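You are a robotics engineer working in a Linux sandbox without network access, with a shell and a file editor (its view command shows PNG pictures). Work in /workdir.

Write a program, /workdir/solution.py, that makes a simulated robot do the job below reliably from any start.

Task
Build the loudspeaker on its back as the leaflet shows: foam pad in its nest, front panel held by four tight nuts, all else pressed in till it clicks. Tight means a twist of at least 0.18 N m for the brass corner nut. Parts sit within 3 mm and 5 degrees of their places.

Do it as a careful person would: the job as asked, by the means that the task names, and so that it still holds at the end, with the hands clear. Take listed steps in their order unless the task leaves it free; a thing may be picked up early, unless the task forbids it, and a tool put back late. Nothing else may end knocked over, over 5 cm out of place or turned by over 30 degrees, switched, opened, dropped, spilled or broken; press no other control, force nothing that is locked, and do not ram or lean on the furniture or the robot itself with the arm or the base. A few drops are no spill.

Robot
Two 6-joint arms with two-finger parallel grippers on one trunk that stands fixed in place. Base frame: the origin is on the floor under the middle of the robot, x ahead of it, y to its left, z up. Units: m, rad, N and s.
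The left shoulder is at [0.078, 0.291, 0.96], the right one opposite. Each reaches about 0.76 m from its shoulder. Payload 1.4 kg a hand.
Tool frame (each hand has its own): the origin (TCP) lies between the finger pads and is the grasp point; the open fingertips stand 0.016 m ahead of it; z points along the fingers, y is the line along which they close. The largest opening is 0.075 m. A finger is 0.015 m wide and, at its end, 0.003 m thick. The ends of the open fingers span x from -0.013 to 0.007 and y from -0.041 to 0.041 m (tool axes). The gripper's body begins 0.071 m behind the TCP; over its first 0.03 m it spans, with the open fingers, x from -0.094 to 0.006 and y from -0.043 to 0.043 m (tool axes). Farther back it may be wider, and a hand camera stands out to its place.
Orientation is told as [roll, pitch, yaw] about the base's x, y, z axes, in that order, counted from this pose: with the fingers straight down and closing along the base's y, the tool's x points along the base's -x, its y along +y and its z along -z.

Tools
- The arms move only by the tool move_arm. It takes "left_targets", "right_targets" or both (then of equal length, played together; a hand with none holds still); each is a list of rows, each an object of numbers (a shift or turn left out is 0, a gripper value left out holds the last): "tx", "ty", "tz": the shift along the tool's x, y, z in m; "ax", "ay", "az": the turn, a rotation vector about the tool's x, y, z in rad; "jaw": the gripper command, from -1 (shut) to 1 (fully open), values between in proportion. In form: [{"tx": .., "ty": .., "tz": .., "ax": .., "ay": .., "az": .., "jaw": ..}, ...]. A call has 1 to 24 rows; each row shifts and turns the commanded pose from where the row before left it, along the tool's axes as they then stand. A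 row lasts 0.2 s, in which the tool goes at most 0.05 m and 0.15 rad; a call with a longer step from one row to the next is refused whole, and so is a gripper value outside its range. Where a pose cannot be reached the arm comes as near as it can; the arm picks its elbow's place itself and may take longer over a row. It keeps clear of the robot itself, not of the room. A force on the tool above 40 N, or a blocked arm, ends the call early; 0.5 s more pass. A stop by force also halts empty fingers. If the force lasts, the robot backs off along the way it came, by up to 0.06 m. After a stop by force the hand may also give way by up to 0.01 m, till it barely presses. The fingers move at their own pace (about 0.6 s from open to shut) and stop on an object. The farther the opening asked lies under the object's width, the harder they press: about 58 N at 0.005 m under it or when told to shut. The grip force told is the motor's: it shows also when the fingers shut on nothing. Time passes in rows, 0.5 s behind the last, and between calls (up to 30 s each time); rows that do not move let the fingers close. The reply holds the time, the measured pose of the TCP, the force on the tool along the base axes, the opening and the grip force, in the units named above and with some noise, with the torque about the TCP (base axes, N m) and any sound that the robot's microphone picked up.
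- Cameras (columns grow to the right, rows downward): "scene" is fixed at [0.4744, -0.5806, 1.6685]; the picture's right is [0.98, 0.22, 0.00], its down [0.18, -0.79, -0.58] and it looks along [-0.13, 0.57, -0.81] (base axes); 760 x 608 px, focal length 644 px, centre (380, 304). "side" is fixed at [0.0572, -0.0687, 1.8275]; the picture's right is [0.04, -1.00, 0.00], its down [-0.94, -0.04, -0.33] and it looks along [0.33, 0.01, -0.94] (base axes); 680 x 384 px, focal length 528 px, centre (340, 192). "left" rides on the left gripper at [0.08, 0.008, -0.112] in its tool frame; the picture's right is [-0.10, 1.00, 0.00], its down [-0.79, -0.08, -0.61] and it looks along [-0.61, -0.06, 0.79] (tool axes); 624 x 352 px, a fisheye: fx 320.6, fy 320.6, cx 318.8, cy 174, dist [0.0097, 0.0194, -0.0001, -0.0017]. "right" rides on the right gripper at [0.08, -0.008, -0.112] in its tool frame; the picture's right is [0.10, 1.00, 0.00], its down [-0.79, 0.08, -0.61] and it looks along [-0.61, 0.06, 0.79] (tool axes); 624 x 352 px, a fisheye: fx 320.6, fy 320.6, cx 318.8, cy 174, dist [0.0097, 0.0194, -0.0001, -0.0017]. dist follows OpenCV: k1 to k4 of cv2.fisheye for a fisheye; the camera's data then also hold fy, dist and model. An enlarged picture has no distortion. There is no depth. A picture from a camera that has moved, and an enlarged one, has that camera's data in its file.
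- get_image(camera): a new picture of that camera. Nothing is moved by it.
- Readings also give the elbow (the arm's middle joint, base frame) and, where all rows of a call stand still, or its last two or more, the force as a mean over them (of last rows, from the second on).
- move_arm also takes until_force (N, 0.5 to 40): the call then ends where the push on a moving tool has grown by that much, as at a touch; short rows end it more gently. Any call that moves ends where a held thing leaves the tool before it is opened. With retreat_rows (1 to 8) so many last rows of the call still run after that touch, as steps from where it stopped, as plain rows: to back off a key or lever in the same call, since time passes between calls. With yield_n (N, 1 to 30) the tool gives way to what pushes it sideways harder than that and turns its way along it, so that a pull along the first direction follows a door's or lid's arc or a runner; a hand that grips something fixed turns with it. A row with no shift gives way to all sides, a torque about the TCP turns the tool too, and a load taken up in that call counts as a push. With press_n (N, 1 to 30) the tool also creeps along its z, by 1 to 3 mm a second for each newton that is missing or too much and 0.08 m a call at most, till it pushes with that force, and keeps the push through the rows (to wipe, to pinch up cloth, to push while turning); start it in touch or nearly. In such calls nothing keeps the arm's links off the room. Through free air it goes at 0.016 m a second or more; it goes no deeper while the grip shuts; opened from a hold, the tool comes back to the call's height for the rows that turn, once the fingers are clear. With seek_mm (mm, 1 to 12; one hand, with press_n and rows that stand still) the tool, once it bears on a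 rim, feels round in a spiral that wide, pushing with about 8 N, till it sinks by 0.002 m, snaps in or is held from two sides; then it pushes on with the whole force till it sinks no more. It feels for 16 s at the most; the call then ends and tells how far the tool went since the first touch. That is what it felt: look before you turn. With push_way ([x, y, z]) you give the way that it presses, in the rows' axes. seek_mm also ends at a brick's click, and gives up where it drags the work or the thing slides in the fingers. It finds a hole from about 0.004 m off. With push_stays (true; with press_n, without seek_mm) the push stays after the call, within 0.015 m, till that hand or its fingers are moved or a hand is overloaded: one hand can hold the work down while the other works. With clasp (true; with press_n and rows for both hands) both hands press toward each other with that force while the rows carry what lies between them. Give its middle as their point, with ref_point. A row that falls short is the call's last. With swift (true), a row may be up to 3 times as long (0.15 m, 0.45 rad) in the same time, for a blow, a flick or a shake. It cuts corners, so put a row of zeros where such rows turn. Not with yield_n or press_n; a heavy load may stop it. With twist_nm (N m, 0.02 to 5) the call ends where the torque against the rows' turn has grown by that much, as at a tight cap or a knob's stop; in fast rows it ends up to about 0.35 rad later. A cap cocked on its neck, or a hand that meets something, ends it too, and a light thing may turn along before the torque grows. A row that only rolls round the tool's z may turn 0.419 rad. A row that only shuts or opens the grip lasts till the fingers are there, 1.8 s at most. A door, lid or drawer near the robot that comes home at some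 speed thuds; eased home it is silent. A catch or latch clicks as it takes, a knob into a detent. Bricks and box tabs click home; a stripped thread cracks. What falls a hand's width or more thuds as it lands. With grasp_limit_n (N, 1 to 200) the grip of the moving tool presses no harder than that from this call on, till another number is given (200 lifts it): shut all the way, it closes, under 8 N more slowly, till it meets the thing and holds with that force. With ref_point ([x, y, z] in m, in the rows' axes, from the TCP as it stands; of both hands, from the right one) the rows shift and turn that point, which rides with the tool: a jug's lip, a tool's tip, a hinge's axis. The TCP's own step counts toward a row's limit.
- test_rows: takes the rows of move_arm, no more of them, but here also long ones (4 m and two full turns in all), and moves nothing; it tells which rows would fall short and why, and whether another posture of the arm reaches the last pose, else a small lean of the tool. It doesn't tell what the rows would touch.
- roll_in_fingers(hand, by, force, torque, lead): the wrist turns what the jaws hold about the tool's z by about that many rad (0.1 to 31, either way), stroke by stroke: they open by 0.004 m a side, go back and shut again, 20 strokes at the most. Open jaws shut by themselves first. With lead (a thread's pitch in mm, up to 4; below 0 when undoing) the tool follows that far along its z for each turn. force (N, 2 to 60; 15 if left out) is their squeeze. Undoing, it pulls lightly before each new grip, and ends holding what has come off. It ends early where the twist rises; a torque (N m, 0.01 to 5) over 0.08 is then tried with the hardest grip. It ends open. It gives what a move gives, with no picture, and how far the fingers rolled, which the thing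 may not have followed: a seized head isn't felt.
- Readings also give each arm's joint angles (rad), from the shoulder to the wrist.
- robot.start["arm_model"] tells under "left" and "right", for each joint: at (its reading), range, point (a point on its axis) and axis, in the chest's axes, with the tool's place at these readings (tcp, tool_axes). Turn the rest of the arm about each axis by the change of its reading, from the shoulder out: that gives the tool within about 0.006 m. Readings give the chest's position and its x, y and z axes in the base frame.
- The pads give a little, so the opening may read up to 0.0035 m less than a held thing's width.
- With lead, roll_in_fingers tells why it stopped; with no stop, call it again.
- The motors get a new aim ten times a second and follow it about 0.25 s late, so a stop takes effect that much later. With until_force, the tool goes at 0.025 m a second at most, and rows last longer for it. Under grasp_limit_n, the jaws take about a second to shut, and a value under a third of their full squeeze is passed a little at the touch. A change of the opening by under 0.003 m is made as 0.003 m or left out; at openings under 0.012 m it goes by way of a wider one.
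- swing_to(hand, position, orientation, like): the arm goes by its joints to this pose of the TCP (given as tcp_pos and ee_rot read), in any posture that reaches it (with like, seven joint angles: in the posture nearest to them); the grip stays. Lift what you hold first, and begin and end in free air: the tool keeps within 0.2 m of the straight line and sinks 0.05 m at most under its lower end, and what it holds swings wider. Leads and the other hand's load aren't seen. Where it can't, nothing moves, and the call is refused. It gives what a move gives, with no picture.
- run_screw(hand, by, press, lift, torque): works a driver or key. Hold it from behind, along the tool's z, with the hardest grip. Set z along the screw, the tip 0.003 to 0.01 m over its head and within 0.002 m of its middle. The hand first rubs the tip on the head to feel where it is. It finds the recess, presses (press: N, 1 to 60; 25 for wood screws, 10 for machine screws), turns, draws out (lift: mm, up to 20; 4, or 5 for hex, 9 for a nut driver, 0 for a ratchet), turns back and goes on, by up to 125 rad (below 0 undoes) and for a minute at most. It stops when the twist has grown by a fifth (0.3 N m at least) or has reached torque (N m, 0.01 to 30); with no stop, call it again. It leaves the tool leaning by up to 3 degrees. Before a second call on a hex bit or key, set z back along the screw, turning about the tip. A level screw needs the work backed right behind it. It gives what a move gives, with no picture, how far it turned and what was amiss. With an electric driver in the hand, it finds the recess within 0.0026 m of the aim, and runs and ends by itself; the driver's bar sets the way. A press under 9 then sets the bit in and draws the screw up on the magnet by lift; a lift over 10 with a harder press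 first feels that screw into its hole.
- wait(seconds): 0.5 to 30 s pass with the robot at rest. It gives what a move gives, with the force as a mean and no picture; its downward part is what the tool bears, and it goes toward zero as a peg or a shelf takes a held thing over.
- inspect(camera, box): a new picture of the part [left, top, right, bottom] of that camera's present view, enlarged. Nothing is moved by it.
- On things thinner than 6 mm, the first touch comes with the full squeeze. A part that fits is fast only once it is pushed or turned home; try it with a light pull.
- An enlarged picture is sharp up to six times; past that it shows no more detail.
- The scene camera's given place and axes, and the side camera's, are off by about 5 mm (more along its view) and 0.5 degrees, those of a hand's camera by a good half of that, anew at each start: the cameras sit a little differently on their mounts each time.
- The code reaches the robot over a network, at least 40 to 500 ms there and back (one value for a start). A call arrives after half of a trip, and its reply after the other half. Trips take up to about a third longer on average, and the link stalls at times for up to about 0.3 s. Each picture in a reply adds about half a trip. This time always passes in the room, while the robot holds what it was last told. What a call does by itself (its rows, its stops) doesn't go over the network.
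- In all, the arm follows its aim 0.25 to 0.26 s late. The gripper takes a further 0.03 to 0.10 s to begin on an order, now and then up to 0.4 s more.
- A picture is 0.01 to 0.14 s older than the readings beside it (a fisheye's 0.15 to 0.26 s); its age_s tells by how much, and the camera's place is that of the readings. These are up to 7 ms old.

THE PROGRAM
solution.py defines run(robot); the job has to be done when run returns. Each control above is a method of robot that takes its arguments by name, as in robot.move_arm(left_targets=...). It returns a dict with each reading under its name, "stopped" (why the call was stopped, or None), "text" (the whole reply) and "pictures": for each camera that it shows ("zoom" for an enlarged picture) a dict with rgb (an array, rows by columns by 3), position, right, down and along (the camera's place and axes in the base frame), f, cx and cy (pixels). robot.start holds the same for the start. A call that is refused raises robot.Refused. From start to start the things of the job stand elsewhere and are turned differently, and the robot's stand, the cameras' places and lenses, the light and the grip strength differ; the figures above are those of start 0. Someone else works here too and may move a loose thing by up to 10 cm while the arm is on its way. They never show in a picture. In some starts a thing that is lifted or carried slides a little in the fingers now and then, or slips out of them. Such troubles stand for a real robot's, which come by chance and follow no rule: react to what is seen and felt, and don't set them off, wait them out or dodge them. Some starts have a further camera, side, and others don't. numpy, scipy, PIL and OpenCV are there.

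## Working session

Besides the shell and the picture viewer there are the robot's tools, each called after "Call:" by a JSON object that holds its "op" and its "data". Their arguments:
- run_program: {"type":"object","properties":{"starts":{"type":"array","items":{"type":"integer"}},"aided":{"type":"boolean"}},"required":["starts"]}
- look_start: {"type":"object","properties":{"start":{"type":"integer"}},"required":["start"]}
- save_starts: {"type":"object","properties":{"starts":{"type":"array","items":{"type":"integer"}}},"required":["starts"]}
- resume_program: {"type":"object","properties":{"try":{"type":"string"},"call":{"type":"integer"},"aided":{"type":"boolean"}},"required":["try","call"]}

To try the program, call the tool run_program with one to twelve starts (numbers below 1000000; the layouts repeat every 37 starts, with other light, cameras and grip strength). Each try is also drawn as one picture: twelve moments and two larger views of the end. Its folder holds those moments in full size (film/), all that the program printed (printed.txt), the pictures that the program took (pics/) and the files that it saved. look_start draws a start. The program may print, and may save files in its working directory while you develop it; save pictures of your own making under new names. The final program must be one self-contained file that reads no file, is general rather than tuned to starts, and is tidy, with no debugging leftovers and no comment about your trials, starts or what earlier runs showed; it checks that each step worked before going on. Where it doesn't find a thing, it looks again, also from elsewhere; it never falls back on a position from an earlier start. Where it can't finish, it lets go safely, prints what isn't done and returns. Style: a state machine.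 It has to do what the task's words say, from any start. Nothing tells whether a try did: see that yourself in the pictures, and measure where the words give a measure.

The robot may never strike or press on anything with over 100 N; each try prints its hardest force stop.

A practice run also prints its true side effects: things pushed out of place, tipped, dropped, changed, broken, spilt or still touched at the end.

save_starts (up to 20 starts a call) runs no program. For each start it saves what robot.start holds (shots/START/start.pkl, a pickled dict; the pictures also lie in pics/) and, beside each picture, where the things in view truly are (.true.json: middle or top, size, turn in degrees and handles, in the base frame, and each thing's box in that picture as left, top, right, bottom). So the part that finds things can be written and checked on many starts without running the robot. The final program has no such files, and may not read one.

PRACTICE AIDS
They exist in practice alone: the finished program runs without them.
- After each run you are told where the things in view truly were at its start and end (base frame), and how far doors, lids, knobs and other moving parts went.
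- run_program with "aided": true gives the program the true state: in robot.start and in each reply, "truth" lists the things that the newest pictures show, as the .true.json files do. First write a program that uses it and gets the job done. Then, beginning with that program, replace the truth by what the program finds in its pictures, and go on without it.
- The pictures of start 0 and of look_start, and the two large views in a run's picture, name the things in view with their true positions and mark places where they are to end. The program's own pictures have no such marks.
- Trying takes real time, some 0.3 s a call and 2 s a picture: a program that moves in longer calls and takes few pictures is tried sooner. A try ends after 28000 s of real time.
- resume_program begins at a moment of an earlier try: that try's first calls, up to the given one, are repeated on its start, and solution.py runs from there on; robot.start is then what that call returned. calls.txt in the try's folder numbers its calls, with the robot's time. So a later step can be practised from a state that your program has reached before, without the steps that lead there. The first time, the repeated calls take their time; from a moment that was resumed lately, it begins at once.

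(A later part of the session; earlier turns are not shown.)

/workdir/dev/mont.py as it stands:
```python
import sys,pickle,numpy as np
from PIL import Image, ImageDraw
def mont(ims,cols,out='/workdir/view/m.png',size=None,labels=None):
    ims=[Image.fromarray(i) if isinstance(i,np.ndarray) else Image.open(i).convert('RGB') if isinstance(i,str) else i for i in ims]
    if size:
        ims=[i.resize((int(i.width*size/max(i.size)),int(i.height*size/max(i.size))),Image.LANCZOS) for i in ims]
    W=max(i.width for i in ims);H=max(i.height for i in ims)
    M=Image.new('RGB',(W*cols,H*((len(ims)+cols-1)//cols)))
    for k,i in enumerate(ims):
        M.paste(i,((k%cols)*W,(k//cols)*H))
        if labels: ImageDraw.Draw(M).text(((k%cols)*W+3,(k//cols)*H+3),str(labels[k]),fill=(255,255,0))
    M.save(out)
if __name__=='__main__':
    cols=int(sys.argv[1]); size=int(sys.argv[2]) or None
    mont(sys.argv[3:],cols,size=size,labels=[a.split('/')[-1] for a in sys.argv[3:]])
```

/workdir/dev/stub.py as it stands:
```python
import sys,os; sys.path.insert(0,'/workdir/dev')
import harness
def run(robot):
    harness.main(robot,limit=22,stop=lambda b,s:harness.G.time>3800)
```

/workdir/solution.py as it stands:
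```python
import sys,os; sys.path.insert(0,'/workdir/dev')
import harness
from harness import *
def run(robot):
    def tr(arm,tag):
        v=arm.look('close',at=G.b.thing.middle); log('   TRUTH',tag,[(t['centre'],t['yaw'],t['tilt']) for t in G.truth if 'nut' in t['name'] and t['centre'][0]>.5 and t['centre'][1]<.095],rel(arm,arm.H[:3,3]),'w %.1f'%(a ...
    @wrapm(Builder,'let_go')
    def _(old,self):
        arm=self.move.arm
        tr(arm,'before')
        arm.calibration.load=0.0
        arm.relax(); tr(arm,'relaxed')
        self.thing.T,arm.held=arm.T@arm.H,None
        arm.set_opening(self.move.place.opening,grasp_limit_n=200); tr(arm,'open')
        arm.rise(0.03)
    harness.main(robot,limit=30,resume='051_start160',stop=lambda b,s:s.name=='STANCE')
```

```bash
cd /workdir && cat runs/053_start160/log.txt | cut -c1-250
```

```text
RESUMED /workdir/runs/051_start160/ck0772.pkl
INSERT nut c772 t1809 u1 r0
   held 0.68 [-0.0 0.4 -0.1 -0.7 1.6 0.4] w 20.5 err [-2.2 1.1 1.6] y9 t0 #161
   cabinet 0.66/355 [-0.6 -0.5 0.6] [-0.7 -1.8 -8.4] total [-78.1 -0.7 8.7] true [-79.0 0.0 -1553.3] #162
   cabinet 0.66/356 [-0.2 0.1 0.6] [-0.6 -1.9 -0.3] total [-78.0 -0.6 8.4] true [-79.0 0.0 -1553.3] #163
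   stud 0.72/20 [0.4 -0.5 -0.0]
   held 0.12 [-0.1 -0.4 0.1 1.7 -8.2 -0.8] w 20.5 err [-0.9 0.6 2.5] y9 t0 #164
   cabinet 0.62/334 [-1.3 1.0 0.6] [-2.6 -2.4 0.7] total [-79.1 0.1 9.1] true [-79.0 0.0 -1553.3] #165
   peck 31/28/-1 [1.7 0.1 8.8] lag [1.9 20.1 14.2 3.0 13.0 2.1]
   cabinet 0.61/343 [-0.2 0.0 0.2] [-2.4 -3.1 2.9] total [-79.2 -0.4 12.0] true [-79.0 0.0 -1553.3] #166
   landed 0.59 off [-1.11 -1.52 -2.2] tilt 0.7 Fz 0.1 #167
   peck 31/29/-1 [3.2 1.4 9.3] lag [1.9 22.8 10.8 6.7 10.6 0.7]
   cabinet 0.60/348 [-0.4 0.2 -0.1] [-1.8 -2.8 -0.3] total [-79.3 -0.4 11.7] true [-79.0 0.0 -1553.3] #168
   landed 0.60 off [1.48 0.66 -1.4] tilt 0.2 Fz 0.3 #169
   peck 31/29/-1 [-0.1 -0.2 10.0] lag [2.0 37.0 -12.4 15.7 12.1 0.7]
   cabinet 0.62/338 [0.1 0.7 0.1] [-2.0 -3.0 -1.0] total [-78.9 0.2 10.7] true [-79.0 0.0 -1553.3] #170
   landed 0.61 off [-1.08 -0.67 -0.9] tilt 0.1 Fz 0.4 #171
   peck 31/28/-1 [-1.3 -0.7 9.0] lag [1.7 36.7 -12.4 6.9 12.4 1.9]
   cabinet 0.62/332 [-0.9 -0.2 -0.2] [-2.8 -3.0 1.3] total [-79.6 -0.4 12.0] true [-79.0 0.0 -1553.3] #172
   landed 0.58 off [-2.94 -1.69 -1.6] tilt 0.5 Fz 0.8 #173
   peck 31/29/-1 [1.3 0.0 6.6] lag [3.7 30.0 -9.1 8.4 13.9 0.4]
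   cabinet 0.62/332 [0.3 -0.4 -0.1] [-2.6 -3.3 -2.4] total [-78.8 -0.8 9.7] true [-79.0 0.0 -1553.3] #174
   landed 0.39 off [-4.53 -2.70 -4.2] tilt 0.7 Fz -0.1 #175
   TRUTH before [([0.545, -0.011, 0.879], 9.0, 0)] [1.3 0.0 6.6] w 20.5 [3.7 30.0 -9.1 8.4 13.9 0.4] #176
   TRUTH relaxed [([0.545, -0.011, 0.879], 9.0, 0)] [1.3 0.9 7.8] w 20.5 [0.3 -0.3 -3.8 1.5 0.4 1.0] #177
   jaw 44 -> 44.5
   TRUTH open [([0.545, -0.012, 0.876], 9.0, 0)] [1.3 1.0 7.9] w 44.5 [0.2 -0.6 -2.9 0.9 0.3 0.8] #178
FINISH nut c796 t1848 u2 r88
Not done: nut, tube, tube, tweeter, woofer, ring (the fingers missed the nut)
```

```bash
cd /workdir && cp dev/stub.py solution.py; for s in 158 157 163; do echo "== $s"; n=$(grep -n "^INSERT crossover" runs/051_start$s/log.txt | tail -1 | cut -d: -f1); dev/sl 051_start$s 1 $n | cut -c1-420 | grep -v "^SURVEY"; done
```

```text
== 158

LOOK c52 see r60/-10/-0 .04 t67 e(209.5 120.7 7.6) t106#1 see r-165/-1/-0 .03 t67 e(209.5 120.7 7.6) t106#2 
SEARCH c60 search tweeter 8 0.45[-146.4 50.5 17.6] search tube 8 0.49[-26.4 -216.5 19.5] 0.35[-39.9 -176.6 13.8] 0.28[102.3 264.7 34.4] 
LOOK c72 see l-105/-10/-0 .46 t148 e(31.3 -43.3 1.7) t0#3 
PLAN c75 plan crossover left 2.5 relay to [-90.0 317.5 31.5] 0/-17/-7 90/15/0 G [0.0 2.5 -3.5] open [66.0 66.0] 
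PICK c75 see l-0/-16/-7 .25 t148 e(31.3 -43.3 0.3) t0#4 
LOOK c79 see l-90/-10/-0 .51 t173 e(21.0 -46.3 -3.1) t0#5 
PLAN c83 plan crossover left 6.0 relay to [-102.3 462.3 26.4] -1/-24/6 -45/59/-0 G [-0.0 -1.1 -4.0] open [66.0 66.0] 
PICK c83 see l-1/-23/6 .66 t173 e(28.3 -38.9 -3.7) t0#6 
PLAN c87 plan crossover left 5.9 relay to [-102.3 462.3 26.4] -0/-24/6 -45/59/-0 G [-0.0 -1.1 -4.0] open [66.0 66.0] 
PICK c87 see l-0/-24/6 .63 t173 e(28.9 -37.4 -3.7) t0#7 trim -1/-23/7 [-1.2 -1.1 3.2] -> [0.2 -0.8 3.0] 3 calls jaw 0 -> 0.0 TROUBLE Lost('the fingers missed the crossover') 
RECOVER c95 jaw 12 -> 12.2 
SEARCH c99 search crossover 8 0.38[-84.5 320.7 14.5] 0.25[-91.7 290.4 11.8] 0.24[-105.6 344.8 15.7] 0.22[-96.5 110.9 42.2] search tweeter 8 0.55[-145.4 50.4 15.4] 0.33[-179.6 -514.6 8.1] 0.30[-86.9 311.8 16.8] 0.29[-161.3 -456.2 9.5] 
LOOK c112 see l-105/-10/-0 .58 t174 e(18.2 -43.7 -1.0) t0#8 
PLAN c115 plan crossover left 4.9 relay to [-90.0 467.8 13.8] 0/44/-4 90/-39/-0 G [0.0 11.4 -2.0] open [66.0 66.0] 
PICK c115 see l0/44/-3 .28 t174 e(18.2 -43.7 -1.0) t0#9 
LOOK c119 
SEARCH c119 search crossover 24 0.42[-85.2 320.4 12.9] 0.21[-131.8 344.0 12.9] search tube 24 0.36[-29.7 -212.6 21.6] 0.35[21.7 -394.1 8.8] 0.30[-184.1 -516.2 7.7] 0.19[-189.5 -551.3 8.9] 
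LOOK c166 see l-105/-10/-0 .62 t0 e(-2.3 0.8 0.0) t0#10 
PLAN c169 plan crossover right 5.5 relay to [-104.6 -421.7 16.9] 61/45/-0 -65/45/0 G [2.7 23.3 27.4] open [50.0 50.0] 
PICK c169 see r61/45/-0 .64 t1 e(3.5 3.4 3.5) t0#11 
PLAN c175 plan crossover right 5.5 relay to [-104.6 -421.7 16.9] 61/45/1 -65/45/0 G [2.7 23.3 27.4] open [50.0 50.0] 
PICK c175 see r61/44/1 .62 t1 e(2.9 4.1 4.0) t0#12 trim 61/43/1 [1.9 1.3 4.6] -> [0.5 -0.6 1.7] 3 calls jaw 0 -> 27.8 see r61/43/1 .62 t1 e(2.3 4.7 3.8) t0#13 
SET_DOWN c186 held.72 e(-3.2 -1.8 -3.2) t2#14 lower [385.9 -496.3 767.6] lower [385.9 -496.6 767.6] jaw 50 -> 49.9 
LOOK c197 see r75/-10/-0 .60 t0 e(-5.4 1.8 -3.6) t0#15 
PLAN c201 plan crossover right 5.2 final 64/25/-0 20/25/0 G [-3.1 14.9 32.7] open [50.0 39.0] 
PICK c201 see r65/24/-0 .71 t1 e(-6.2 3.7 -3.3) t0#16 trim 64/24/-1 [-0.5 -0.5 -0.3] -> [-0.5 -0.5 -0.3] 0 calls jaw 0 -> 27.8 see r65/24/-0 .73 t1 e(-6.2 3.5 -3.7) t0#17 
INSERT c210 
== 157

SLIDE c54 cab.69(0.0 -0.5 -0.4) cab.67(1.9 -2.8 0.7) 
LOOK c73 cab.76(0.5 -0.8 0.6) see l120/-10/0 .72 t0 e(-4.6 -3.7 -0.2) t0#4 
PLAN c79 plan crossover left 3.4 final 24/20/-0 60/20/0 G [-3.9 9.2 30.9] open [50.0 39.0] 
PICK c79 see l24/19/-0 .69 t0 e(-4.2 -3.1 0.1) t0#5 trim 24/20/0 [-1.1 0.1 -1.0] -> [-1.1 0.1 -1.0] 0 calls jaw 0 -> 27.7 see l24/20/0 .62 t0 e(-4.3 -3.9 0.3) t0#6 TROUBLE Stopped('stopped in row 6 (left hand): the held thing left the tool; the commanded pose is now the measured one') 
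RECOVER c88 jaw 0 -> 0.0 jaw 12 -> 12.0 
SEARCH c94 search crossover 8 0.51[-133.7 370.1 14.0] 0.26[-156.3 339.9 13.9] 0.20[-87.0 -160.6 14.0] 0.19[128.6 277.9 34.2] 0.18[97.0 -323.7 
LOOK c106 see l120/-10/0 .72 t0 e(-5.2 -3.0 -0.2) t0#7 
PLAN c109 plan crossover left 3.4 final 21/20/-0 60/20/0 G [-3.9 9.2 30.9] open [50.0 39.0] 
PICK c109 see l21/19/-0 .66 t0 e(-4.6 -3.2 0.1) t0#8 trim 21/20/-1 [-1.1 0.5 -0.1] -> [0.9 -0.3 1.0] 1 calls jaw 0 -> 27.8 see l21/20/-1 .64 t0 e(-5.1 -3.8 0.1) t0#9 
INSERT c119 
== 163

LOOK c56 see l-45/-10/-0 .56 t23 e(-1.6 -0.9 1.1) t23#1 
PLAN c59 plan crossover left 2.4 relay to [-14.1 444.2 19.9] 18/-8/-8 135/-30/0 G [-0.0 8.3 30.4] open [50.0 50.0] 
PICK c59 TROUBLE OutOfReach("a pose is out of the arm's reach") 
RECOVER c63 jaw 62 -> 62.0 
SEARCH c67 
LOOK c82 see l-45/-10/-0 .61 t23 e(-1.5 -1.1 1.0) t23#2 
PLAN c85 plan crossover left 2.5 relay to [-10.2 442.0 22.6] -1/-12/-0 115/-35/0 G [-1.2 12.6 33.1] open [50.0 50.0] 
PICK c85 see l-1/-12/-0 .65 t24 e(-1.6 -1.8 0.8) t23#3 trim -0/-11/-0 [0.4 0.1 0.8] -> [0.4 0.1 0.8] 0 calls jaw 0 -> 27.9 see l-0/-11/-0 .54 t23 e(-2.8 -0.4 0.7) t23#4 
SET_DOWN c94 held.80 e(-2.6 -0.5 -1.5) t1#5 jaw 50 -> 49.9 
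LOOK c103 see l135/-10/-0 .79 t0 e(-4.6 -0.6 -0.9) t0#6 
PLAN c107 plan crossover left 2.6 final 95/-0/0 -130/0/0 G [2.6 19.1 33.0] open [50.0 50.0] 
PICK c107 see l95/0/-0 .77 t0 e(-3.9 -0.2 -0.8) t0#7 trim 95/0/0 [0.6 0.7 0.7] -> [0.6 0.7 0.7] 0 calls jaw 0 -> 27.9 see l95/0/0 .76 t0 e(-4.2 -1.0 -0.7) t0#8 
INSERT c114 
```

```bash
cd /workdir && cat src/55_find.py; sed -n 1,148p src/30_models.py
```

```text
# ---------------------------------------------------------------- finding things in pictures

BINS, UNSEEN, OUTLINE_ERROR = 8, 0.25, 0.15 * MM
# Colours as log(red / green) and log(blue / green), with their spread.
GREY, BLUE, DARK_GREEN = (0.02, -0.03, 0.11), (-0.4, 0.55, 0.3), (-0.85, -0.6, 0.3)
BRASS, YELLOW, PALE_YELLOW = (0.17, -0.85, 0.28), (0.12, -0.9, 0.17), (0.07, -0.59, 0.12)
GLARE, WOOD, GROUND = (0.02, -0.2, 0.14), (0.25, -0.5, 0.25), [(-0.27, -0.28, 0.12), (0.42, -0.65, 0.2)]
# What a part shows, however it is turned: rings (radius and height in mm) and the colours to be seen there.
LOOKS = {"crossover": [(19, 4, [DARK_GREEN, GREY]), (10, 4, [DARK_GREEN, GREY]), (26, 4, [DARK_GREEN])],
         "capacitor": [(3, 8, [BLUE])], "foam": [(17, 22, [PALE_YELLOW])], "panel": [(60, 23, [GREY])],
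         "nut": [(7, 10, [BRASS, PALE_YELLOW, GLARE])], "tube": [(7, 14, [GREY])], "tweeter": [(16, 20, [GREY])],
         "woofer": [(25, 42, [YELLOW]), (45, 44, [GREY])], "ring": [(46.5, 8, [GREY])],
         "cabinet": [(45, 10, [WOOD, GREY])]}


def hue(rgb):
    rgb = rgb.astype(np.float32) + 6
    return np.log(rgb[..., [0, 2]] / rgb[..., [1]])


def edge_field(view):
    """For each direction and pixel: how plainly an edge with that normal passes within a pixel."""
    image = view.level(1)
    gx, gy = (cv2.Sobel(image, cv2.CV_32F, *order) / 4 for order in ((1, 0), (0, 1)))
    xx, yy, xy = (gx * gx).sum(2), (gy * gy).sum(2), (gx * gy).sum(2)
    contrast = (xx + yy) / (cv2.blur(np.linalg.norm(image, axis=2), (5, 5)) + 60) ** 2
    strength, angle = contrast / (contrast + 0.1 ** 2), np.arctan2(2 * xy, xx - yy) / 2
    field = np.array([strength * np.cos(angle - k * np.pi / BINS) ** 12 for k in range(BINS)], np.float32)
    for layer in field:
        layer[:] = np.maximum(layer - cv2.blur(layer, (9, 9)) / 2, 0)
        layer[:] = cv2.GaussianBlur(cv2.dilate(layer, np.ones((3, 3))), (0, 0), 1)
    field[:, view.free == 0] = field[:, [0, -1]] = field[:, :, [0, -1]] = UNSEEN
    return field


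def agreement(view, field, parts, offsets, blockers=(), spacing=5):
    """How well the parts' outlines lie on edges, for each offset of the parts."""
    points, tangents = outlines(view, parts, spacing)
    seen = clear_of(view.eye, points, parts, blockers)
    if seen.sum() < 8:
        return np.full(len(offsets), UNSEEN)
    points, tangents = points[seen], tangents[seen]
    dx, dy = (view.project(points + 1e-4 * tangents) - view.project(points)).T
    bins = np.round(np.arctan2(dx, -dy) / np.pi * BINS).astype(int) % BINS
    a, b = (((points - view.eye) @ view.T[:3, :3]).T.astype(np.float32), (offsets @ view.T[:3, :3]).T.astype(np.float32))
    scale = np.float32(view.f) / np.maximum(a[2] + b[2][:, None], 0.01)
    u, v = (np.clip((a[k] + b[k][:, None]) * scale + np.float32(view.centre[k] + 0.5), 0, field.shape[2 - k] - 1).astype(int)
            for k in (0, 1))
    return field[bins, v, u].mean(1)


def find_board(views, kinds, tilt):
    """The pose of the board with the cabinet and the panel on it, and how well it fits the best view."""
    def parts(T):
        return [(board_shape(), T), (kinds["cabinet"].shape, T), (kinds["panel"].shape, T @ shift(np.array(PANEL_REST) * MM))]

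    middle, best = np.array([0.43, 0, 0.77]), (0.0, None)
    offsets = grid(np.arange(-0.2, 0.2, 0.01), np.arange(-0.22, 0.22, 0.01), (-0.04, -0.02, 0, 0.02, 0.04))
    for view in views:
        small = view.cut(middle, 0.7, 0.005)
        field = edge_field(small)
        turned = [shift(middle) @ spin(yaw * DEG) for yaw in range(-24, 25, 3)]
        worth = np.array([agreement(small, field, parts(T), offsets, spacing=6) for T in turned])
        for _ in range(3):
            i, j = np.unravel_index(worth.argmax(), worth.shape)
            worth[:, np.linalg.norm(offsets - offsets[j], axis=1) < 0.045] = 0
            T = shift(offsets[j]) @ turned[i]
            found = fit([view], parts(T), T[:3, 3], spreads(np.diag([0.008, 0.008, 0.015]), np.diag([tilt, tilt, 0.03])))
            T = found.move @ T
            if found.count > 100 and found.score > best[0]:
                best = found.score, shift(T[:3, 3]) @ spin(yaw_of(T))
        view.blurred.clear()
    return best


def likeness(views, kind, spots, blockers, on_board, on_panel):
    """For each spot: how plainly the views show the part's colours there, and the board, table or pale panel round about."""
    total, seen, rings = np.zeros(len(spots)), np.full(len(spots), 0.5), LOOKS[kind.name]
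    for view in views:
        index = np.flatnonzero(unhidden(view, spots + rings[0][1] * MM * Z, [], blockers))
        image = cv2.GaussianBlur(view.rgb, (0, 0), 1)
        colours, light = hue(image), np.log(image.mean(2) + 6)
        if on_board[index].sum() > 200:
            cast = np.median(sampled(colours, view.project(spots[index[on_board[index]]])[None])[0], 0) - GROUND[0][:2]
            colours -= cast * (np.abs(cast).max() < 0.22)

        def like(hues):
            return np.max([np.exp(-0.5 * ((colours - np.float32(h[:2])) ** 2).sum(2) / h[2] ** 2) for h in hues], 0)

        def ring(radius, height):
            pixels = view.project(spots[index, None] + (radius * around(8) + height * Z) * MM)
            return tuple(np.moveaxis(np.clip(pixels[..., ::-1] + 0.5, 0, np.array(light.shape) - 1).astype(int), -1, 0))

        likes, inner, outer = [like(hues) for _, _, hues in rings], ring(*rings[0][:2]), ring(kind.reach / MM + 16, 0)
        own = np.prod([some[ring(*r[:2])].mean(1) for some, r in zip(likes, rings)], 0) ** (1 / len(rings))
        darker = np.clip((np.median(light[outer], 1) - np.median(light[inner], 1)) / 0.5, 0, 0.6)
        apart = np.maximum(own - 0.7 * np.median(likes[0][outer], 1), 0) * np.minimum(like(GROUND)[outer].mean(1) / 0.5, 1)
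        total[index] += np.where(on_panel[index], own * darker, apart)
        seen[index] += 1
    return total / seen


def rests(kind, how):
    """The poses, about its middle, in which a part may rest: level, tilted by something under it, or tumbled."""
    count = int(2 * np.pi * kind.size / 0.006)
    yaws = spin(np.arange(count) * 2 * np.pi / count)
    standing = yaws[:count // kind.turns + 1] if kind.turns else yaws[:1]
    if how == "tumbled":
        poses, tilts = [], kind.tumbles
    elif how == "tilted":
        angles = (18,) if kind.name in ("crossover", "foam") else (18, 38)
        poses = [pose(turn(axis * angle * DEG)) @ T for axis in around(8) for angle in angles for T in standing]
        tilts = [Y * (kind.lying + angle * DEG) for angle in (-18, 18) if kind.lying]
    else:
        poses, tilts = list(standing) + [pose(turn(X * np.pi))] * (kind.name == "tube"), [Y * kind.lying] * bool(kind.lying)
    return [T @ shift(-kind.middle) for T in poses + [T @ pose(turn(tilt)) for T in yaws for tilt in tilts]]


Sighting = namedtuple("Sighting", "T score")


def refine(views, kind, T, blockers, size, lift=0.0007, tilt=0.01):
    """Fits a part near a pose, within about these spreads."""
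    middle = moved(T, kind.middle)
    twists = spreads(np.diag([size, size, lift]), np.diag([tilt, tilt, min(size / kind.reach, 0.15)]))
    found = fit([view.cut(middle, kind.size + 4 * size + 0.004) for view in views], [(kind.shape, T)], middle, twists, blockers)
    return Sighting(found.move @ T, min(found.score, 1.6 * found.weakest) if found.count > 20 else 0.0)


def track(view, thing, blockers, pivot, shifts, turns):
    """Fits a part that may have moved by these spreads (one in each row) or, if that fits plainly better, by more."""
    part = view.cut(thing.middle, thing.kind.size + 0.025)
    near, far = (fit([part], [thing.part], pivot, spreads(scale * shifts, scale * turns), blockers) for scale in (1, 4))
    found, scale = (far, 4) if far.score > near.score + 0.05 and far.count > 0.8 * near.count else (near, 1)
    # A part's apparent size tells its distance only roughly, so what was known before counts along the line of sight.
    sight, firmness = thing.middle - view.eye, np.linalg.inv(scale ** 2 * shifts.T @ shifts)
    step = moved(found.move, pivot) - pivot
    back = sight @ firmness @ step / (sight @ firmness @ sight + (thing.kind.size / OUTLINE_ERROR) ** 2)
    return Sighting(shift(-back * sight) @ found.move @ thing.T, found.score if found.count > 15 else 0.0)


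def shows_blue(view, kind, T, blockers):
    """Whether the capacitor's blue sleeve is to be seen at this pose."""
    points = moved(T, kind.middle + 0.87 * (kind.corners - kind.middle))
    blue = hue(sampled(view.level(1), view.project(points)[None]))[0, :, 1] > 0.08
    seen = unhidden(view, points, [], blockers)
    return (blue & seen).sum() >= 0.1 * seen.sum()


def silver_end(view, capacitor, blockers):
    """Evidence that the capacitor's top end is the silver one (above 0) or the plain blue one (below 0)."""
    evidence = 0.0
    for sign, z in ((1, 32), (-1, 0)):
        points = moved(capacitor.T, (np.vstack([2 * around(4), 4 * around(8)]) + z * Z) * MM)
        facing = sign * capacitor.T[:3, 2] @ unit(view.eye - points.mean(0))
        if facing > 0.5 and unhidden(view, points, [], blockers).mean() > 0.9:
            blue = np.median(hue(sampled(view.level(1), view.project(points)[None])) @ (-0.5, 1))
            evidence += sign * min(2.5 * (facing - 0.45), 1) * np.clip((0.07 - blue) / 0.12, -1, 1)
    return evidence


def locate(views, scene, kind, spot, blockers, hows, enough=0.6):
    """The best pose of a part that rests near a spot, however it is turned."""
    radius = min(0.009 + 0.3 * kind.size, 0.03)
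    small = [view.cut(spot + 0.015 * Z, kind.size + radius + 0.006, 0.0008) for view in views]
    fields = [edge_field(view) for view in small]
    steps = np.arange(-radius, radius + 1e-4, 0.002)
    offsets, best = grid(steps, steps), Sighting(None, 0.0)
    for how in (how for how in hows if how != "tumbled" or kind.tumbles):
        poses = [scene.dropped(kind, shift(spot) @ T, how == "tilted") for T in rests(kind, how)]
        worth = np.array([sum(agreement(view, field, [(kind.shape, T)], offsets, blockers)
                              for view, field in zip(small, fields)) for T in poses])
        for i in np.argsort(-worth.max(1))[:3]:
            T = scene.dropped(kind, shift(offsets[worth[i].argmax()]) @ poses[i], how == "tilted")
            found = [refine(views, kind, T, blockers, 0.002, 0.0015 if hows == ["level"] else 0.0007)]
            if hows != ["level"]:
                loose = refine(views, kind, found[0].T, blockers, 0.002, 0.004, 0.15)
                found += [loose._replace(score=loose.score - 0.04)] * bool(tilt_of(loose.T) * kind.reach > 0.003)
            found = [Sighting(T, score - 0.08 * (kind.name == "nut" and tilt_of(T) > 0.2)) for T, score in found]
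            best = max(best, *found, key=lambda sighting: sighting.score)
        if best.score > enough:
            break
    return best


def best_views(views, spot, blockers, count):
    """The views from different places that show most of the surroundings of a spot, the sharpest first."""
    points, chosen = spot + 0.012 * Z + 0.022 * around(8), []
    worth = [unhidden(view, points, [], blockers).mean() ** 3 * min(view.f / np.linalg.norm(view.eye - spot), 2000)
             * unit(view.eye - spot)[2] for view in views]
    for i in np.argsort(worth)[::-1]:
        if worth[i] > 100 and all(np.linalg.norm(views[i].eye - other.eye) > 0.03 for other in chosen):
            chosen.append(views[i])
    return chosen[:count]


def distinct(kind, sightings):
    """The sightings of different parts, the likeliest first."""
    kept = []
    for sighting in sorted(sightings, key=lambda s: -s.score):
        if all(np.linalg.norm(moved(sighting.T, kind.middle) - moved(other.T, kind.middle)) > 0.018 for other in kept):
            kept.append(sighting)
    return kept


def search(views, scene, kind, wanted, others):
    """Looks all over the table for so many parts of a kind; the likeliest come first."""
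    blockers = [thing.part for thing in others]
    spots = moved(scene.board, grid(np.arange(-0.26, 0.27, 0.005), np.arange(-0.56, 0.56, 0.005)))
    spots[:, 2] = scene.ground(spots, kind)
    relief = Relief(scene.board, blockers + [scene.leaflet])
    on_panel = (spots[:, 2] > scene.board[2, 3] + 0.02) & (kind is not scene.panel.kind)
    free = (relief.height(spots, 3) < spots[:, 2] + 0.003) & ~(on_panel & (relief.height(spots) < spots[:, 2] - 0.003))
    free &= ~scene.in_wood(spots, kind)
    spots, found = spots[free], []
    colour = likeness(views, kind, spots, blockers, np.abs(spots[:, 2] - scene.board[2, 3]) < 0.001, on_panel[free])
    unsearched = colour.copy()
    for _ in range(3 * wanted + 6):
        spot = spots[unsearched.argmax()]
        chosen = best_views(views, spot, blockers, 3)
        if unsearched.max() < max(0.06, 0.2 * colour.max()):
            break
        unsearched[np.linalg.norm(spots - spot, axis=1) < max(0.014, kind.reach / 2)] = 0
        T, score = locate(chosen, scene, kind, spot, blockers, ["level", "tilted", "tumbled"], 0.35) if chosen else (None, 0)
        if score > 0.25 and not scene.in_wood(moved(T, kind.middle), kind):
            off = np.linalg.norm((spots - moved(T, kind.middle))[:, :2], axis=1)
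            unsearched[off < kind.size] = 0
            found.append(Sighting(T, (score + colour[off < 0.007].max(initial=0)) / 2))
    return distinct(kind, found)


# ---------------------------------------------------------------- the things of the job (mm)

CORNERS = [(1, 1), (1, -1), (-1, -1), (-1, 1)]
BOARD_THICKNESS, FLOOR, RIM, FACE, STUD_TOP = 10.5, 10.0, 84.0, 93.0, 104.4
STUDS = [(97 * i, 57 * j) for i, j in CORNERS]
HOLES = [(-36, 0, 43), (70, 0, 16.5), (37, 44, 12.4), (37, -44, 12.4)]
BOARD_HALF, PANEL_REST = (150, 380), (0, 178, 14)


def board_shape():
    """The work board with its pegs and the rails under the panel; the origin is on its top."""
    s = Shape().rect((-146.7, -377), (146.7, 377), 0)
    for y in (-215, -270):
        s.cylinder(-28, y, 7, 0, 16)
    for x, half in ((-82, 62), (16, 62), (102, 32)):
        s.box((x - 5, PANEL_REST[1] - half, 0), (x + 5, PANEL_REST[1] + half, PANEL_REST[2]))
    return s.box((-82, PANEL_REST[1] - 4, 0), (102, PANEL_REST[1] + 4, 10))


def leaflet_shape():
    """What the hands keep off behind the board, where the leaflet leans back with other things beside it."""
    s = Shape().box((270, -900, 0), (600, 900, 95)).box((153, -900, 0), (600, -305, 95))
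    for x in range(153, 260, 15):
        s.box((x, -325, 0), (600, 160, 1.9 * (x - 135)))
    return s.box((270, -900, 0), (600, 160, 275))


def trunk_shape():
    s = Shape().box((-90, -430, 800), (165, 430, 860), "tb")
    for y in (-300, 300):
        s.cylinder(60, y, 58, 860, 1050)
    return s


def cabinet_shape():
    s = Shape()
    s.rect((-109.8, -70), (109.8, 70), RIM).rect((-109.8, -70), (109.8, 70), 0).rect((-99.6, -59.6), (99.6, 59.6), RIM)
    s.box((-110, -70, 0), (110, 70, FLOOR)).circle(52, 16, FLOOR, 14.1).circle(52, -19, FLOOR, 7.6)
    for i in (1, -1):
        s.box((-109.8, 59.6 * i, 0), (109.8, 70 * i, RIM)).box((99.6 * i, -70, 0), (109.8 * i, 70, RIM))
    for i, j in CORNERS:
        s.line((109.8 * i, 70 * j, 0), (109.8 * i, 70 * j, RIM)).box((90 * i, 50 * j, 0), (100 * i, 60 * j, RIM))
        s.cylinder(97 * i, 57 * j, 2.8, RIM, STUD_TOP, "s")
        for grown in (0, 4):
            x, y, z = 52 + (22.8 + grown) * i, (35.7 + grown) * j, FLOOR + 6
            s.line((x, y, z), (x, 24.7 * j, z)).line((x, y, z), (52 + 11.8 * i, y, z))
    return s


def stud_shape():
    """The end of a stud that stands out of the panel."""
    return Shape().cylinder(0, 0, 2.8, 0, STUD_TOP - FACE - 0.9, "s").circle(0, 0, STUD_TOP - FACE, 1.9)


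def panel_shape():
    holes = HOLES + [(x, y, 3.5) for x, y in STUDS]
    s = Shape().box((-110, -70, 0), (110, 70, FACE - RIM), "t", holes)
    for x, y, r in holes:
        s.circle(x, y, FACE - RIM, r)
        if r > 10:
            s.circle(x, y, 0, r)
    return s


def crossover_shape():
    s = Shape().box((-22, -35, 0), (22, 35, 3.7), "tsb").box((-20, -31.6, 3.7), (-14.1, -2.1, 8.5), "t")
    s.cylinder(0, 16, 14.1, 26, 28, "tb").cylinder(0, 16, 13.5, 5.7, 26, "s").cylinder(0, 16, 14.1, 3.7, 5.7)
    return s.cylinder(0, -19, 11, 3.7, 10, "tTs", 8.5)


def capacitor_shape():
    return Shape().cylinder(0, 0, 8, 1, 31, "s").cylinder(0, 0, 7, 0, 32, "tb").circle(0, 0, 32.25, 6.05)


def foam_shape():
    return Shape().box((-40.2, -25, 2), (40.2, 25, 24.2), "tsb").box((-37, -22, 0), (37, 22, 26))


def nut_shape():
    return Shape().cylinder(0, 0, 11.2, 0, 11, "tsbT", 3.3)


def tube_shape():
    s = Shape().cylinder(0, 0, 10.9, 0, 1.5, "bB", 9.4).cylinder(0, 0, 12.05, 1.5, 30, "s", 9.5)
    return s.cylinder(0, 0, 15, 30, 39, "tsbT", 9.5)


def tweeter_shape():
    s = Shape().cylinder(0, 0, 15, 0, 16, "sb").cylinder(0, 0, 22, 16, 24.2, "tsb")
    return s.circle(0, 0, 25.4, 11).cylinder(0, 0, 7, 24.2, 31)


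def woofer_shape():
    s = Shape().cylinder(0, 0, 25.7, 0, 14, "sb").cylinder(0, 0, 28, 14, 30).cylinder(0, 0, 40, 34, 41)
    s.cylinder(0, 0, 50, 41.3, 44.3, "tbT", 41).circle(0, 0, 42, 34.4)
    return s.cylinder(0, 0, 11, 41.3, 55, "s").cylinder(0, 0, 7, 55, 64)


def ring_shape():
    return Shape().cylinder(0, 0, 51, 0, 9, "tbTB", 42)


# A finger's cut at several depths: tool z, x of its slanting edge, thickness.
FINGER = np.array([(16, -7.5, 3), (2, -17, 5), (-11, -28, 7), (-25, -43, 12.5), (-38, -57, 18), (-48, -76, 24),
                   (-55, -97, 28), (-72, -97, 30)])


def finger_shape():
    """The outline of the open fingers as their own camera sees it, in tool axes."""
    outline = np.array([(-39.3, 39.4, -22.3), (-23, 37.8, -7), (-12.8, 37.5, 5.2), (-6.2, 37.5, 13.4), (6.5, 37.5, 16),
                        (6.5, 40.5, 16), (7, 42.6, 2.1), (7.5, 44.5, -11.1), (7.5, 50.2, -25.4), (7.5, 55.9, -38.6)])
    s = Shape()
    for points in (outline, outline * [1, -1, 1]):
            s.line(a, b)
    return s


def hand_hulls(opening, spare):
    """Convex pieces that hold the fingers and the gripper's body, in tool axes, grown by `spare` mm."""
    pieces = [[(x, side * (opening * 500 + y), z + spare * (z > 15)) for z, back, thick in pair
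               for x in (back - spare, 7.5 + spare) for y in (-spare, thick + spare)]
              for side in (1, -1) for pair in zip(FINGER, FINGER[1:])]
    pieces.append([(x, y, z) for x in (-97, 10) for y in (-48, 48) for z in (-68 + spare, -100)])
    return [np.array(piece) * MM for piece in pieces]


def strip(corners, half):
    """Points no farther apart than a cabinet wall is thick, on a strip along corners (x, z) that reaches to y = +-half."""
    line = np.vstack([np.linspace(a, b, 1 + int(np.hypot(*np.subtract(a, b)) / 11), endpoint=False)
                      for a, b in zip(corners, corners[1:])] + [corners[-1]])
    return [(x, y, z) for x, z in line for y in np.linspace(-half, half, 2 + half // 7)]


def hand_points(opening):
    """Points all over the hand and its camera, closest together at the fingertips, in tool axes."""
    points = []
    for z in (16, 12, 7, 1, -6, -14, -23, -34, -46, -55):
        back, thick = (np.interp(-z, -FINGER[:, 0], FINGER[:, k]) for k in (1, 2))
        xs = np.linspace(back, 7, 3 + int(-back / 15))
        ys = (0, thick) if thick < 12 else (0, thick / 2, thick)
        points += [(x, side * (opening * 500 + y), z) for x in xs for y in ys for side in (1, -1)]
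    points += strip([(-96, -103), (-96, -69), (10, -69), (10, -103)], 45) + strip([(15, -118), (56, -118)], 14)
    points += strip([(66, -117), (91, -100), (110, -126), (86, -145)], 24)
    points += [p + (-44, 0, z) for p in 42 * around(8) for z in (-135, -175, -215)]
    return np.array(points) * MM
```

```bash
cd /workdir && python3 dev/mont.py 3 460 runs/051_start158/my003_* runs/051_start158/my008_* runs/051_start158/my010_* runs/051_start158/my006_* runs/051_start160/my004_* runs/051_start160/my008_*; grep "see crossover" runs/051_start158/log.txt | head -8; grep "see crossover" runs/051_start160/log.txt | head -5
```

```text
   see crossover l -105/-10/-0 0.46 moved [23.4 4.5 -1.6] 165.9deg tilt 148 err [31.3 -43.3 1.7] y81 t0 #3
   see crossover l -0/-16/-7 0.25 moved [0.0 0.0 0.0] 0.0deg tilt 148 err [31.3 -43.3 0.3] y81 t0 #4
   see crossover l -90/-10/-0 0.51 moved [10.3 3.1 3.3] 30.9deg tilt 173 err [21.0 -46.3 -3.1] y81 t0 #5
   see crossover l -1/-23/6 0.66 moved [-7.3 -7.5 0.6] 1.0deg tilt 173 err [28.3 -38.9 -3.7] y81 t0 #6
   see crossover l -0/-24/6 0.63 moved [-0.6 -1.5 -0.0] 0.1deg tilt 173 err [28.9 -37.4 -3.7] y81 t0 #7
   see crossover l -105/-10/-0 0.58 moved [10.7 6.3 -2.7] 179.7deg tilt 174 err [18.2 -43.7 -1.0] y81 t0 #8
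   see crossover l 0/44/-3 0.28 moved [0.0 0.0 0.0] 0.0deg tilt 174 err [18.2 -43.7 -1.0] y81 t0 #9
   see crossover l -105/-10/-0 0.62 moved [2.2 -2.3 1.6] 0.6deg tilt 0 err [-2.3 0.8 0.0] y81 t0 #10
   see crossover l -90/-10/-0 0.46 moved [-21.3 -9.7 -1.5] 177.0deg tilt 173 err [37.7 -57.6 1.6] y114 t0 #4
   see crossover l -2/51/6 0.07 moved [0.0 0.0 0.0] 0.0deg tilt 173 err [37.7 -57.6 -1.9] y114 t0 #5
   see crossover l -90/-10/0 0.50 moved [-3.5 -0.8 -1.7] 179.6deg tilt 171 err [41.2 -56.8 -0.3] y114 t0 #6
   see crossover l 88/-28/5 0.18 moved [0.0 0.0 0.0] 0.0deg tilt 171 err [41.2 -56.8 -0.3] y114 t0 #7
   see crossover l -105/-10/-0 0.71 moved [0.8 1.2 -0.6] 1.4deg tilt 0 err [-2.1 -1.8 0.8] y114 t0 #8
```

View /workdir/view/m.png

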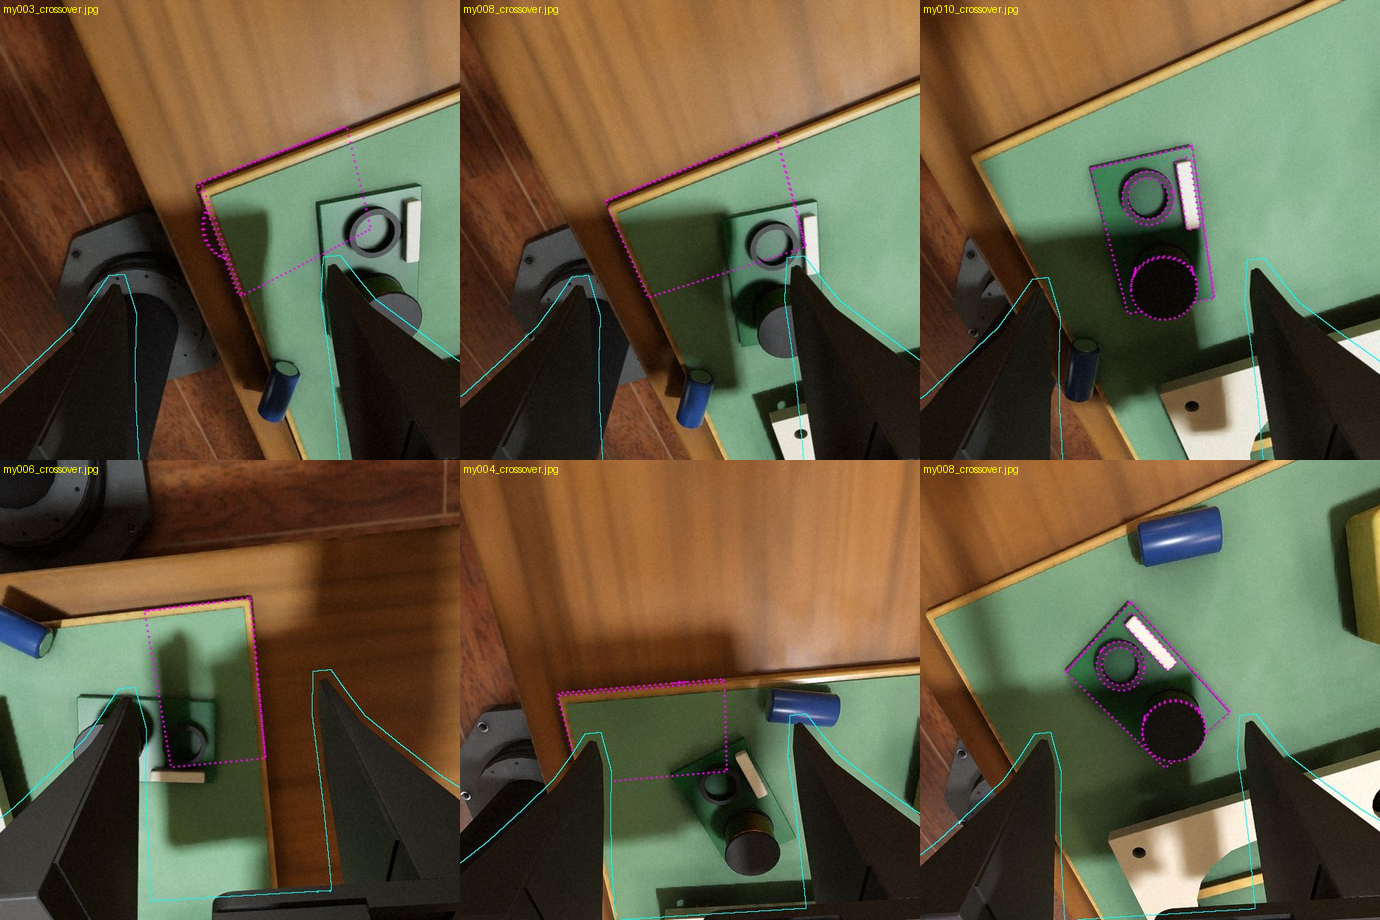

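```bash
cd /workdir && cat > dev/t30.py <<'E'
import re,glob,numpy as np,collections
real=collections.defaultdict(list); false=collections.defaultdict(list)
for f in sorted(glob.glob('runs/04[4-9]*/log.txt')+glob.glob('runs/05[01]*/log.txt')):
    st=''
    for l in open(f):
        if l[0]!=' ': st=l.split()[0]
        m=re.match(r'\s+see (\w+) \w \S+ (\S+) moved \[(.*?)\] (\S+)deg tilt (\d+) err \[(.*?)\] y\S+ t(\d+)',l)
        if m and st=='LOOK':
            k,s,t,e,tt=m[1],float(m[2]),int(m[5]),np.linalg.norm([float(x) for x in m[6].split()]),int(m[7])
            if s<=.3 and e>15: continue
            mv=np.linalg.norm([float(x) for x in m[3].split()])
            key=(k,'lev' if t<50 else 'tum' if k not in('tube','capacitor') else 'lying')
            (real if e<15 else false)[key].append((s,f.split('/')[1][1:].replace('_start','/'),t,mv))
for k in sorted(set(real)|set(false)):
    r=sorted(x[0] for x in real[k]); print(k,'real',len(r),r[:6],'med',r[len(r)//2] if r else '','FALSE',' '.join('%.2f(%s t%d m%d)'%x for x in sorted(false[k])[::-1][:9]))
E
python3 dev/t30.py
```

```text
('capacitor', 'lev') real 55 [0.4, 0.42, 0.43, 0.43, 0.45, 0.46] med 0.63 FALSE 
('capacitor', 'lying') real 260 [0.39, 0.43, 0.43, 0.43, 0.48, 0.48] med 0.69 FALSE 
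('crossover', 'lev') real 84 [0.51, 0.51, 0.52, 0.53, 0.55, 0.55] med 0.66 FALSE 
('crossover', 'tum') real 8 [0.53, 0.53, 0.54, 0.55, 0.57, 0.59] med 0.57 FALSE 0.62(48/122 t147 m7) 0.61(48/122 t147 m6) 0.58(51/158 t174 m12) 0.56(47/115 t174 m22) 0.51(51/158 t173 m11) 0.50(51/160 t171 m3) 0.46(51/160 t173 m23) 0.46(51/158 t148 m23)
('foam', 'lev') real 83 [0.52, 0.56, 0.61, 0.62, 0.63, 0.66] med 0.77 FALSE 0.57(50/120 t14 m17) 0.56(50/120 t14 m17) 0.52(50/120 t17 m15) 0.52(50/120 t7 m15) 0.51(50/120 t7 m16) 0.50(50/120 t20 m22) 0.50(50/120 t18 m19) 0.49(50/120 t20 m20) 0.47(50/120 t17 m21)
('nut', 'lev') real 252 [0.51, 0.54, 0.56, 0.61, 0.62, 0.62] med 0.68 FALSE 0.56(51/160 t46 m0) 0.42(44/15 t38 m0) 0.39(44/15 t45 m0) 0.33(44/15 t36 m0) 0.32(44/15 t40 m0) 0.32(44/15 t38 m0) 0.31(44/15 t45 m0) 0.31(44/15 t36 m0)
('nut', 'tum') real 9 [0.49, 0.58, 0.63, 0.76, 0.77, 0.78] med 0.77 FALSE 0.77(46/100 t90 m0) 0.72(46/100 t90 m0) 0.68(51/160 t100 m0) 0.60(46/100 t90 m0) 0.57(46/100 t92 m10) 0.38(51/160 t90 m0) 0.38(46/100 t90 m13) 0.38(46/100 t90 m0) 0.37(51/160 t90 m0)
('panel', 'lev') real 59 [0.83, 0.85, 0.85, 0.86, 0.86, 0.86] med 0.89 FALSE 
('ring', 'lev') real 54 [0.67, 0.68, 0.68, 0.69, 0.69, 0.7] med 0.75 FALSE 
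('tube', 'lev') real 23 [0.57, 0.58, 0.6, 0.61, 0.62, 0.63] med 0.67 FALSE 
('tube', 'lying') real 141 [0.43, 0.43, 0.44, 0.46, 0.47, 0.47] med 0.6 FALSE 
('tweeter', 'lev') real 75 [0.4, 0.44, 0.51, 0.54, 0.55, 0.56] med 0.73 FALSE 
('tweeter', 'tum') real 5 [0.45, 0.53, 0.54, 0.59, 0.65] med 0.54 FALSE 
('woofer', 'lev') real 61 [0.7, 0.71, 0.72, 0.73, 0.75, 0.75] med 0.88 FALSE 
('woofer', 'tum') real 19 [0.67, 0.67, 0.68, 0.7, 0.72, 0.72] med 0.73 FALSE 
```

```bash
cd /workdir && for s in 159 163 155; do echo "== $s"; for n in $(grep -n "TROUBLE\|plan failed" runs/051_start$s/log.txt | cut -d: -f1); do [ $s = 163 -a $n -lt 100 ] && continue; dev/sl 051_start$s $((n-7)) $((n+3)) | cut -c1-420; done; done; grep -h "^      !" runs/051_start1{59,63}/log.txt | cut -c1-200 | grep -v snap | head; for f in runs/051*/log.txt; do grep -A6 "^CHECK foam" $f | grep "see foam" | cut -c1-150; done
```

```text
== 159
jaw 13 -> 23.0 turn 0.15 -82/44/-1 [2.0 -1.6 9.2] w 22.1 F [-5.7  2.1 -0.1] Mz +0.120 lag [-7.9 -11.1 46.2 -21.9 -18.6 -25.0] back 17/45/0 [4.7 -3.7 10.7] w 50.2 F [-2.5  4.2  0.2] Mz -0.030 lag [2.0 -14.0 51.0 -20.2 19.8 12.0] 
SCREW c971 cab.68(-0.5 -0.4 -2.2) trim 17/42/3 [3.8 -4.1 -0.3] -> [-1.0 -1.0 10.8] 3 calls jaw 13 -> 14.1 TROUBLE Trouble('the fingers missed the nut') 
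RECOVER c976 jaw 26 -> 26.2 
trim 17/42/3 [3.8 -4.1 -0.3] -> [-1.0 -1.0 10.8] 3 calls jaw 13 -> 14.1 TROUBLE Trouble('the fingers missed the nut') 
RECOVER c976 jaw 26 -> 26.2 
STANCE c980 TROUBLE OutOfReach("a pose is out of the arm's reach") 
RECOVER c983 jaw 62 -> 62.1 
== 163

SCREW c825 cab.76(-0.2 1.3 0.6) trim 102/26/1 [2.6 -3.0 6.9] -> [0.9 -0.7 2.0] 1 calls jaw 13 -> 22.0 turn 0.15 -42/24/0 [0.3 -0.5 12.8] w 20.8 F [-3.5 -1.8 -2.5] Mz +0.070 lag [8.9 21.6 -18.3 17.1 39.3 36.8] back 102/25/-1 [3.3 -1.0 19.5] w 49.9 F [-3.8 -1.1 -0.8] Mz -0.060 lag [-3.8 11.3 19.3 -14.2 -14.9 -4.7] 
SCREW c830 TROUBLE OutOfReach("something is in the hand's way") 
RECOVER c832 jaw 62 -> 61.7 

PICK c1064 see r-90/-0/0 .86 t0 e(0.9 -0.8 0.4) t0#236 trim -90/-0/-1 [1.1 1.0 0.5] -> [-2.3 -0.8 0.7] 3 calls jaw 0 -> 21.1 see r-90/-0/-0 .80 t1 e(0.0 1.3 1.0) t1#237 
INSERT c1074 TROUBLE Stopped('stopped in row 5 (right hand): the held thing left the tool; the commanded pose is now the measured one') 
RECOVER c1075 jaw 0 -> 0.0 
== 155
p3(2.4 0.0 -12.8) jaw 61 -> 60.8 
CHECK c236 cab.65(0.1 0.2 0.3) cab.65(-1.5 0.7 -0.0) see r75/8/0 .40 t2 e(-3.7 4.9 8.0) t0#38 
PLAN c246 plan failed no way to take the foam to its place 
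LOOK c246 see r60/-1/-0 .52 t0 e(-0.4 -0.6 1.6) t0#39 
PLAN c249 
      ! 635 stopped in row 11 (left hand): the held thing left the tool; the commanded pose is now the measured one
      ! 396 stopped in row 11 (left hand): the torque grew by the amount asked; the commanded pose is now the measured one
      ! 688 stopped in row 15 (left hand): the torque grew by the amount asked; the commanded pose is now the measured one
      ! 1075 stopped in row 5 (right hand): the held thing left the tool; the commanded pose is now the measured one
   see foam r 75/8/0 0.40 moved [-3.8 -4.8 -0.1] 2.8deg tilt 2 err [-3.7 4.9 8.0] y90 t0 at [-46.0 -2.0 23.5] #38
   see foam r 75/8/0 0.46 moved [-0.4 -0.0 0.1] 1.3deg tilt 1 err [0.3 -0.2 1.8] y90 t0 at [-46.0 -1.0 23.5] #45
   see foam l 74/-1/0 0.52 moved [1.9 2.0 2.3] 1.4deg tilt 1 err [1.4 0.2 1.4] y-90 t0 at [-46.0 1.0 23.5] #29
   see foam r 45/8/0 0.42 moved [-3.2 0.0 1.5] 1.0deg tilt 1 err [2.1 -0.1 0.7] y-89 t0 at [-44.0 -2.0 23.5] #35
   see foam r 60/8/0 0.44 moved [6.7 0.4 -1.0] 1.2deg tilt 1 err [-2.4 2.0 0.9] y-90 t0 at [-44.0 -1.0 23.5] #47
   see foam l 75/-1/0 0.52 moved [-0.2 1.0 1.5] 2.0deg tilt 2 err [0.3 1.4 1.6] y-89 t0 at [-46.0 -2.0 23.5] #51
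   see foam r 91/17/-0 0.55 moved [-1.1 3.2 1.3] 0.9deg tilt 1 err [1.0 -0.5 1.2] y91 t0 at [-46.0 -1.0 23.5] #46
   see foam r 75/8/-0 0.49 moved [0.8 -0.7 -1.2] 1.6deg tilt 1 err [-0.2 1.3 1.5] y-90 t0 at [-47.0 -1.0 23.5] #33
   see foam l 60/8/-0 0.46 moved [4.7 1.1 1.7] 1.6deg tilt 1 err [-1.9 0.4 0.9] y-90 t0 at [-46.0 0.0 23.5] #36
   see foam r 76/9/-0 0.48 moved [0.9 -0.6 -0.0] 1.3deg tilt 1 err [-0.6 0.3 1.9] y-89 t0 at [-46.0 0.0 23.5] #36
   see foam l 60/8/-0 0.43 moved [3.2 1.7 0.0] 1.2deg tilt 1 err [-1.6 -0.1 0.8] y-89 t0 at [-46.0 -1.0 23.5] #40
   see foam r 60/8/0 0.49 moved [-0.1 2.2 0.1] 1.2deg tilt 1 err [1.6 -2.2 1.3] y-91 t0 at [-46.0 -1.0 23.5] #36
```

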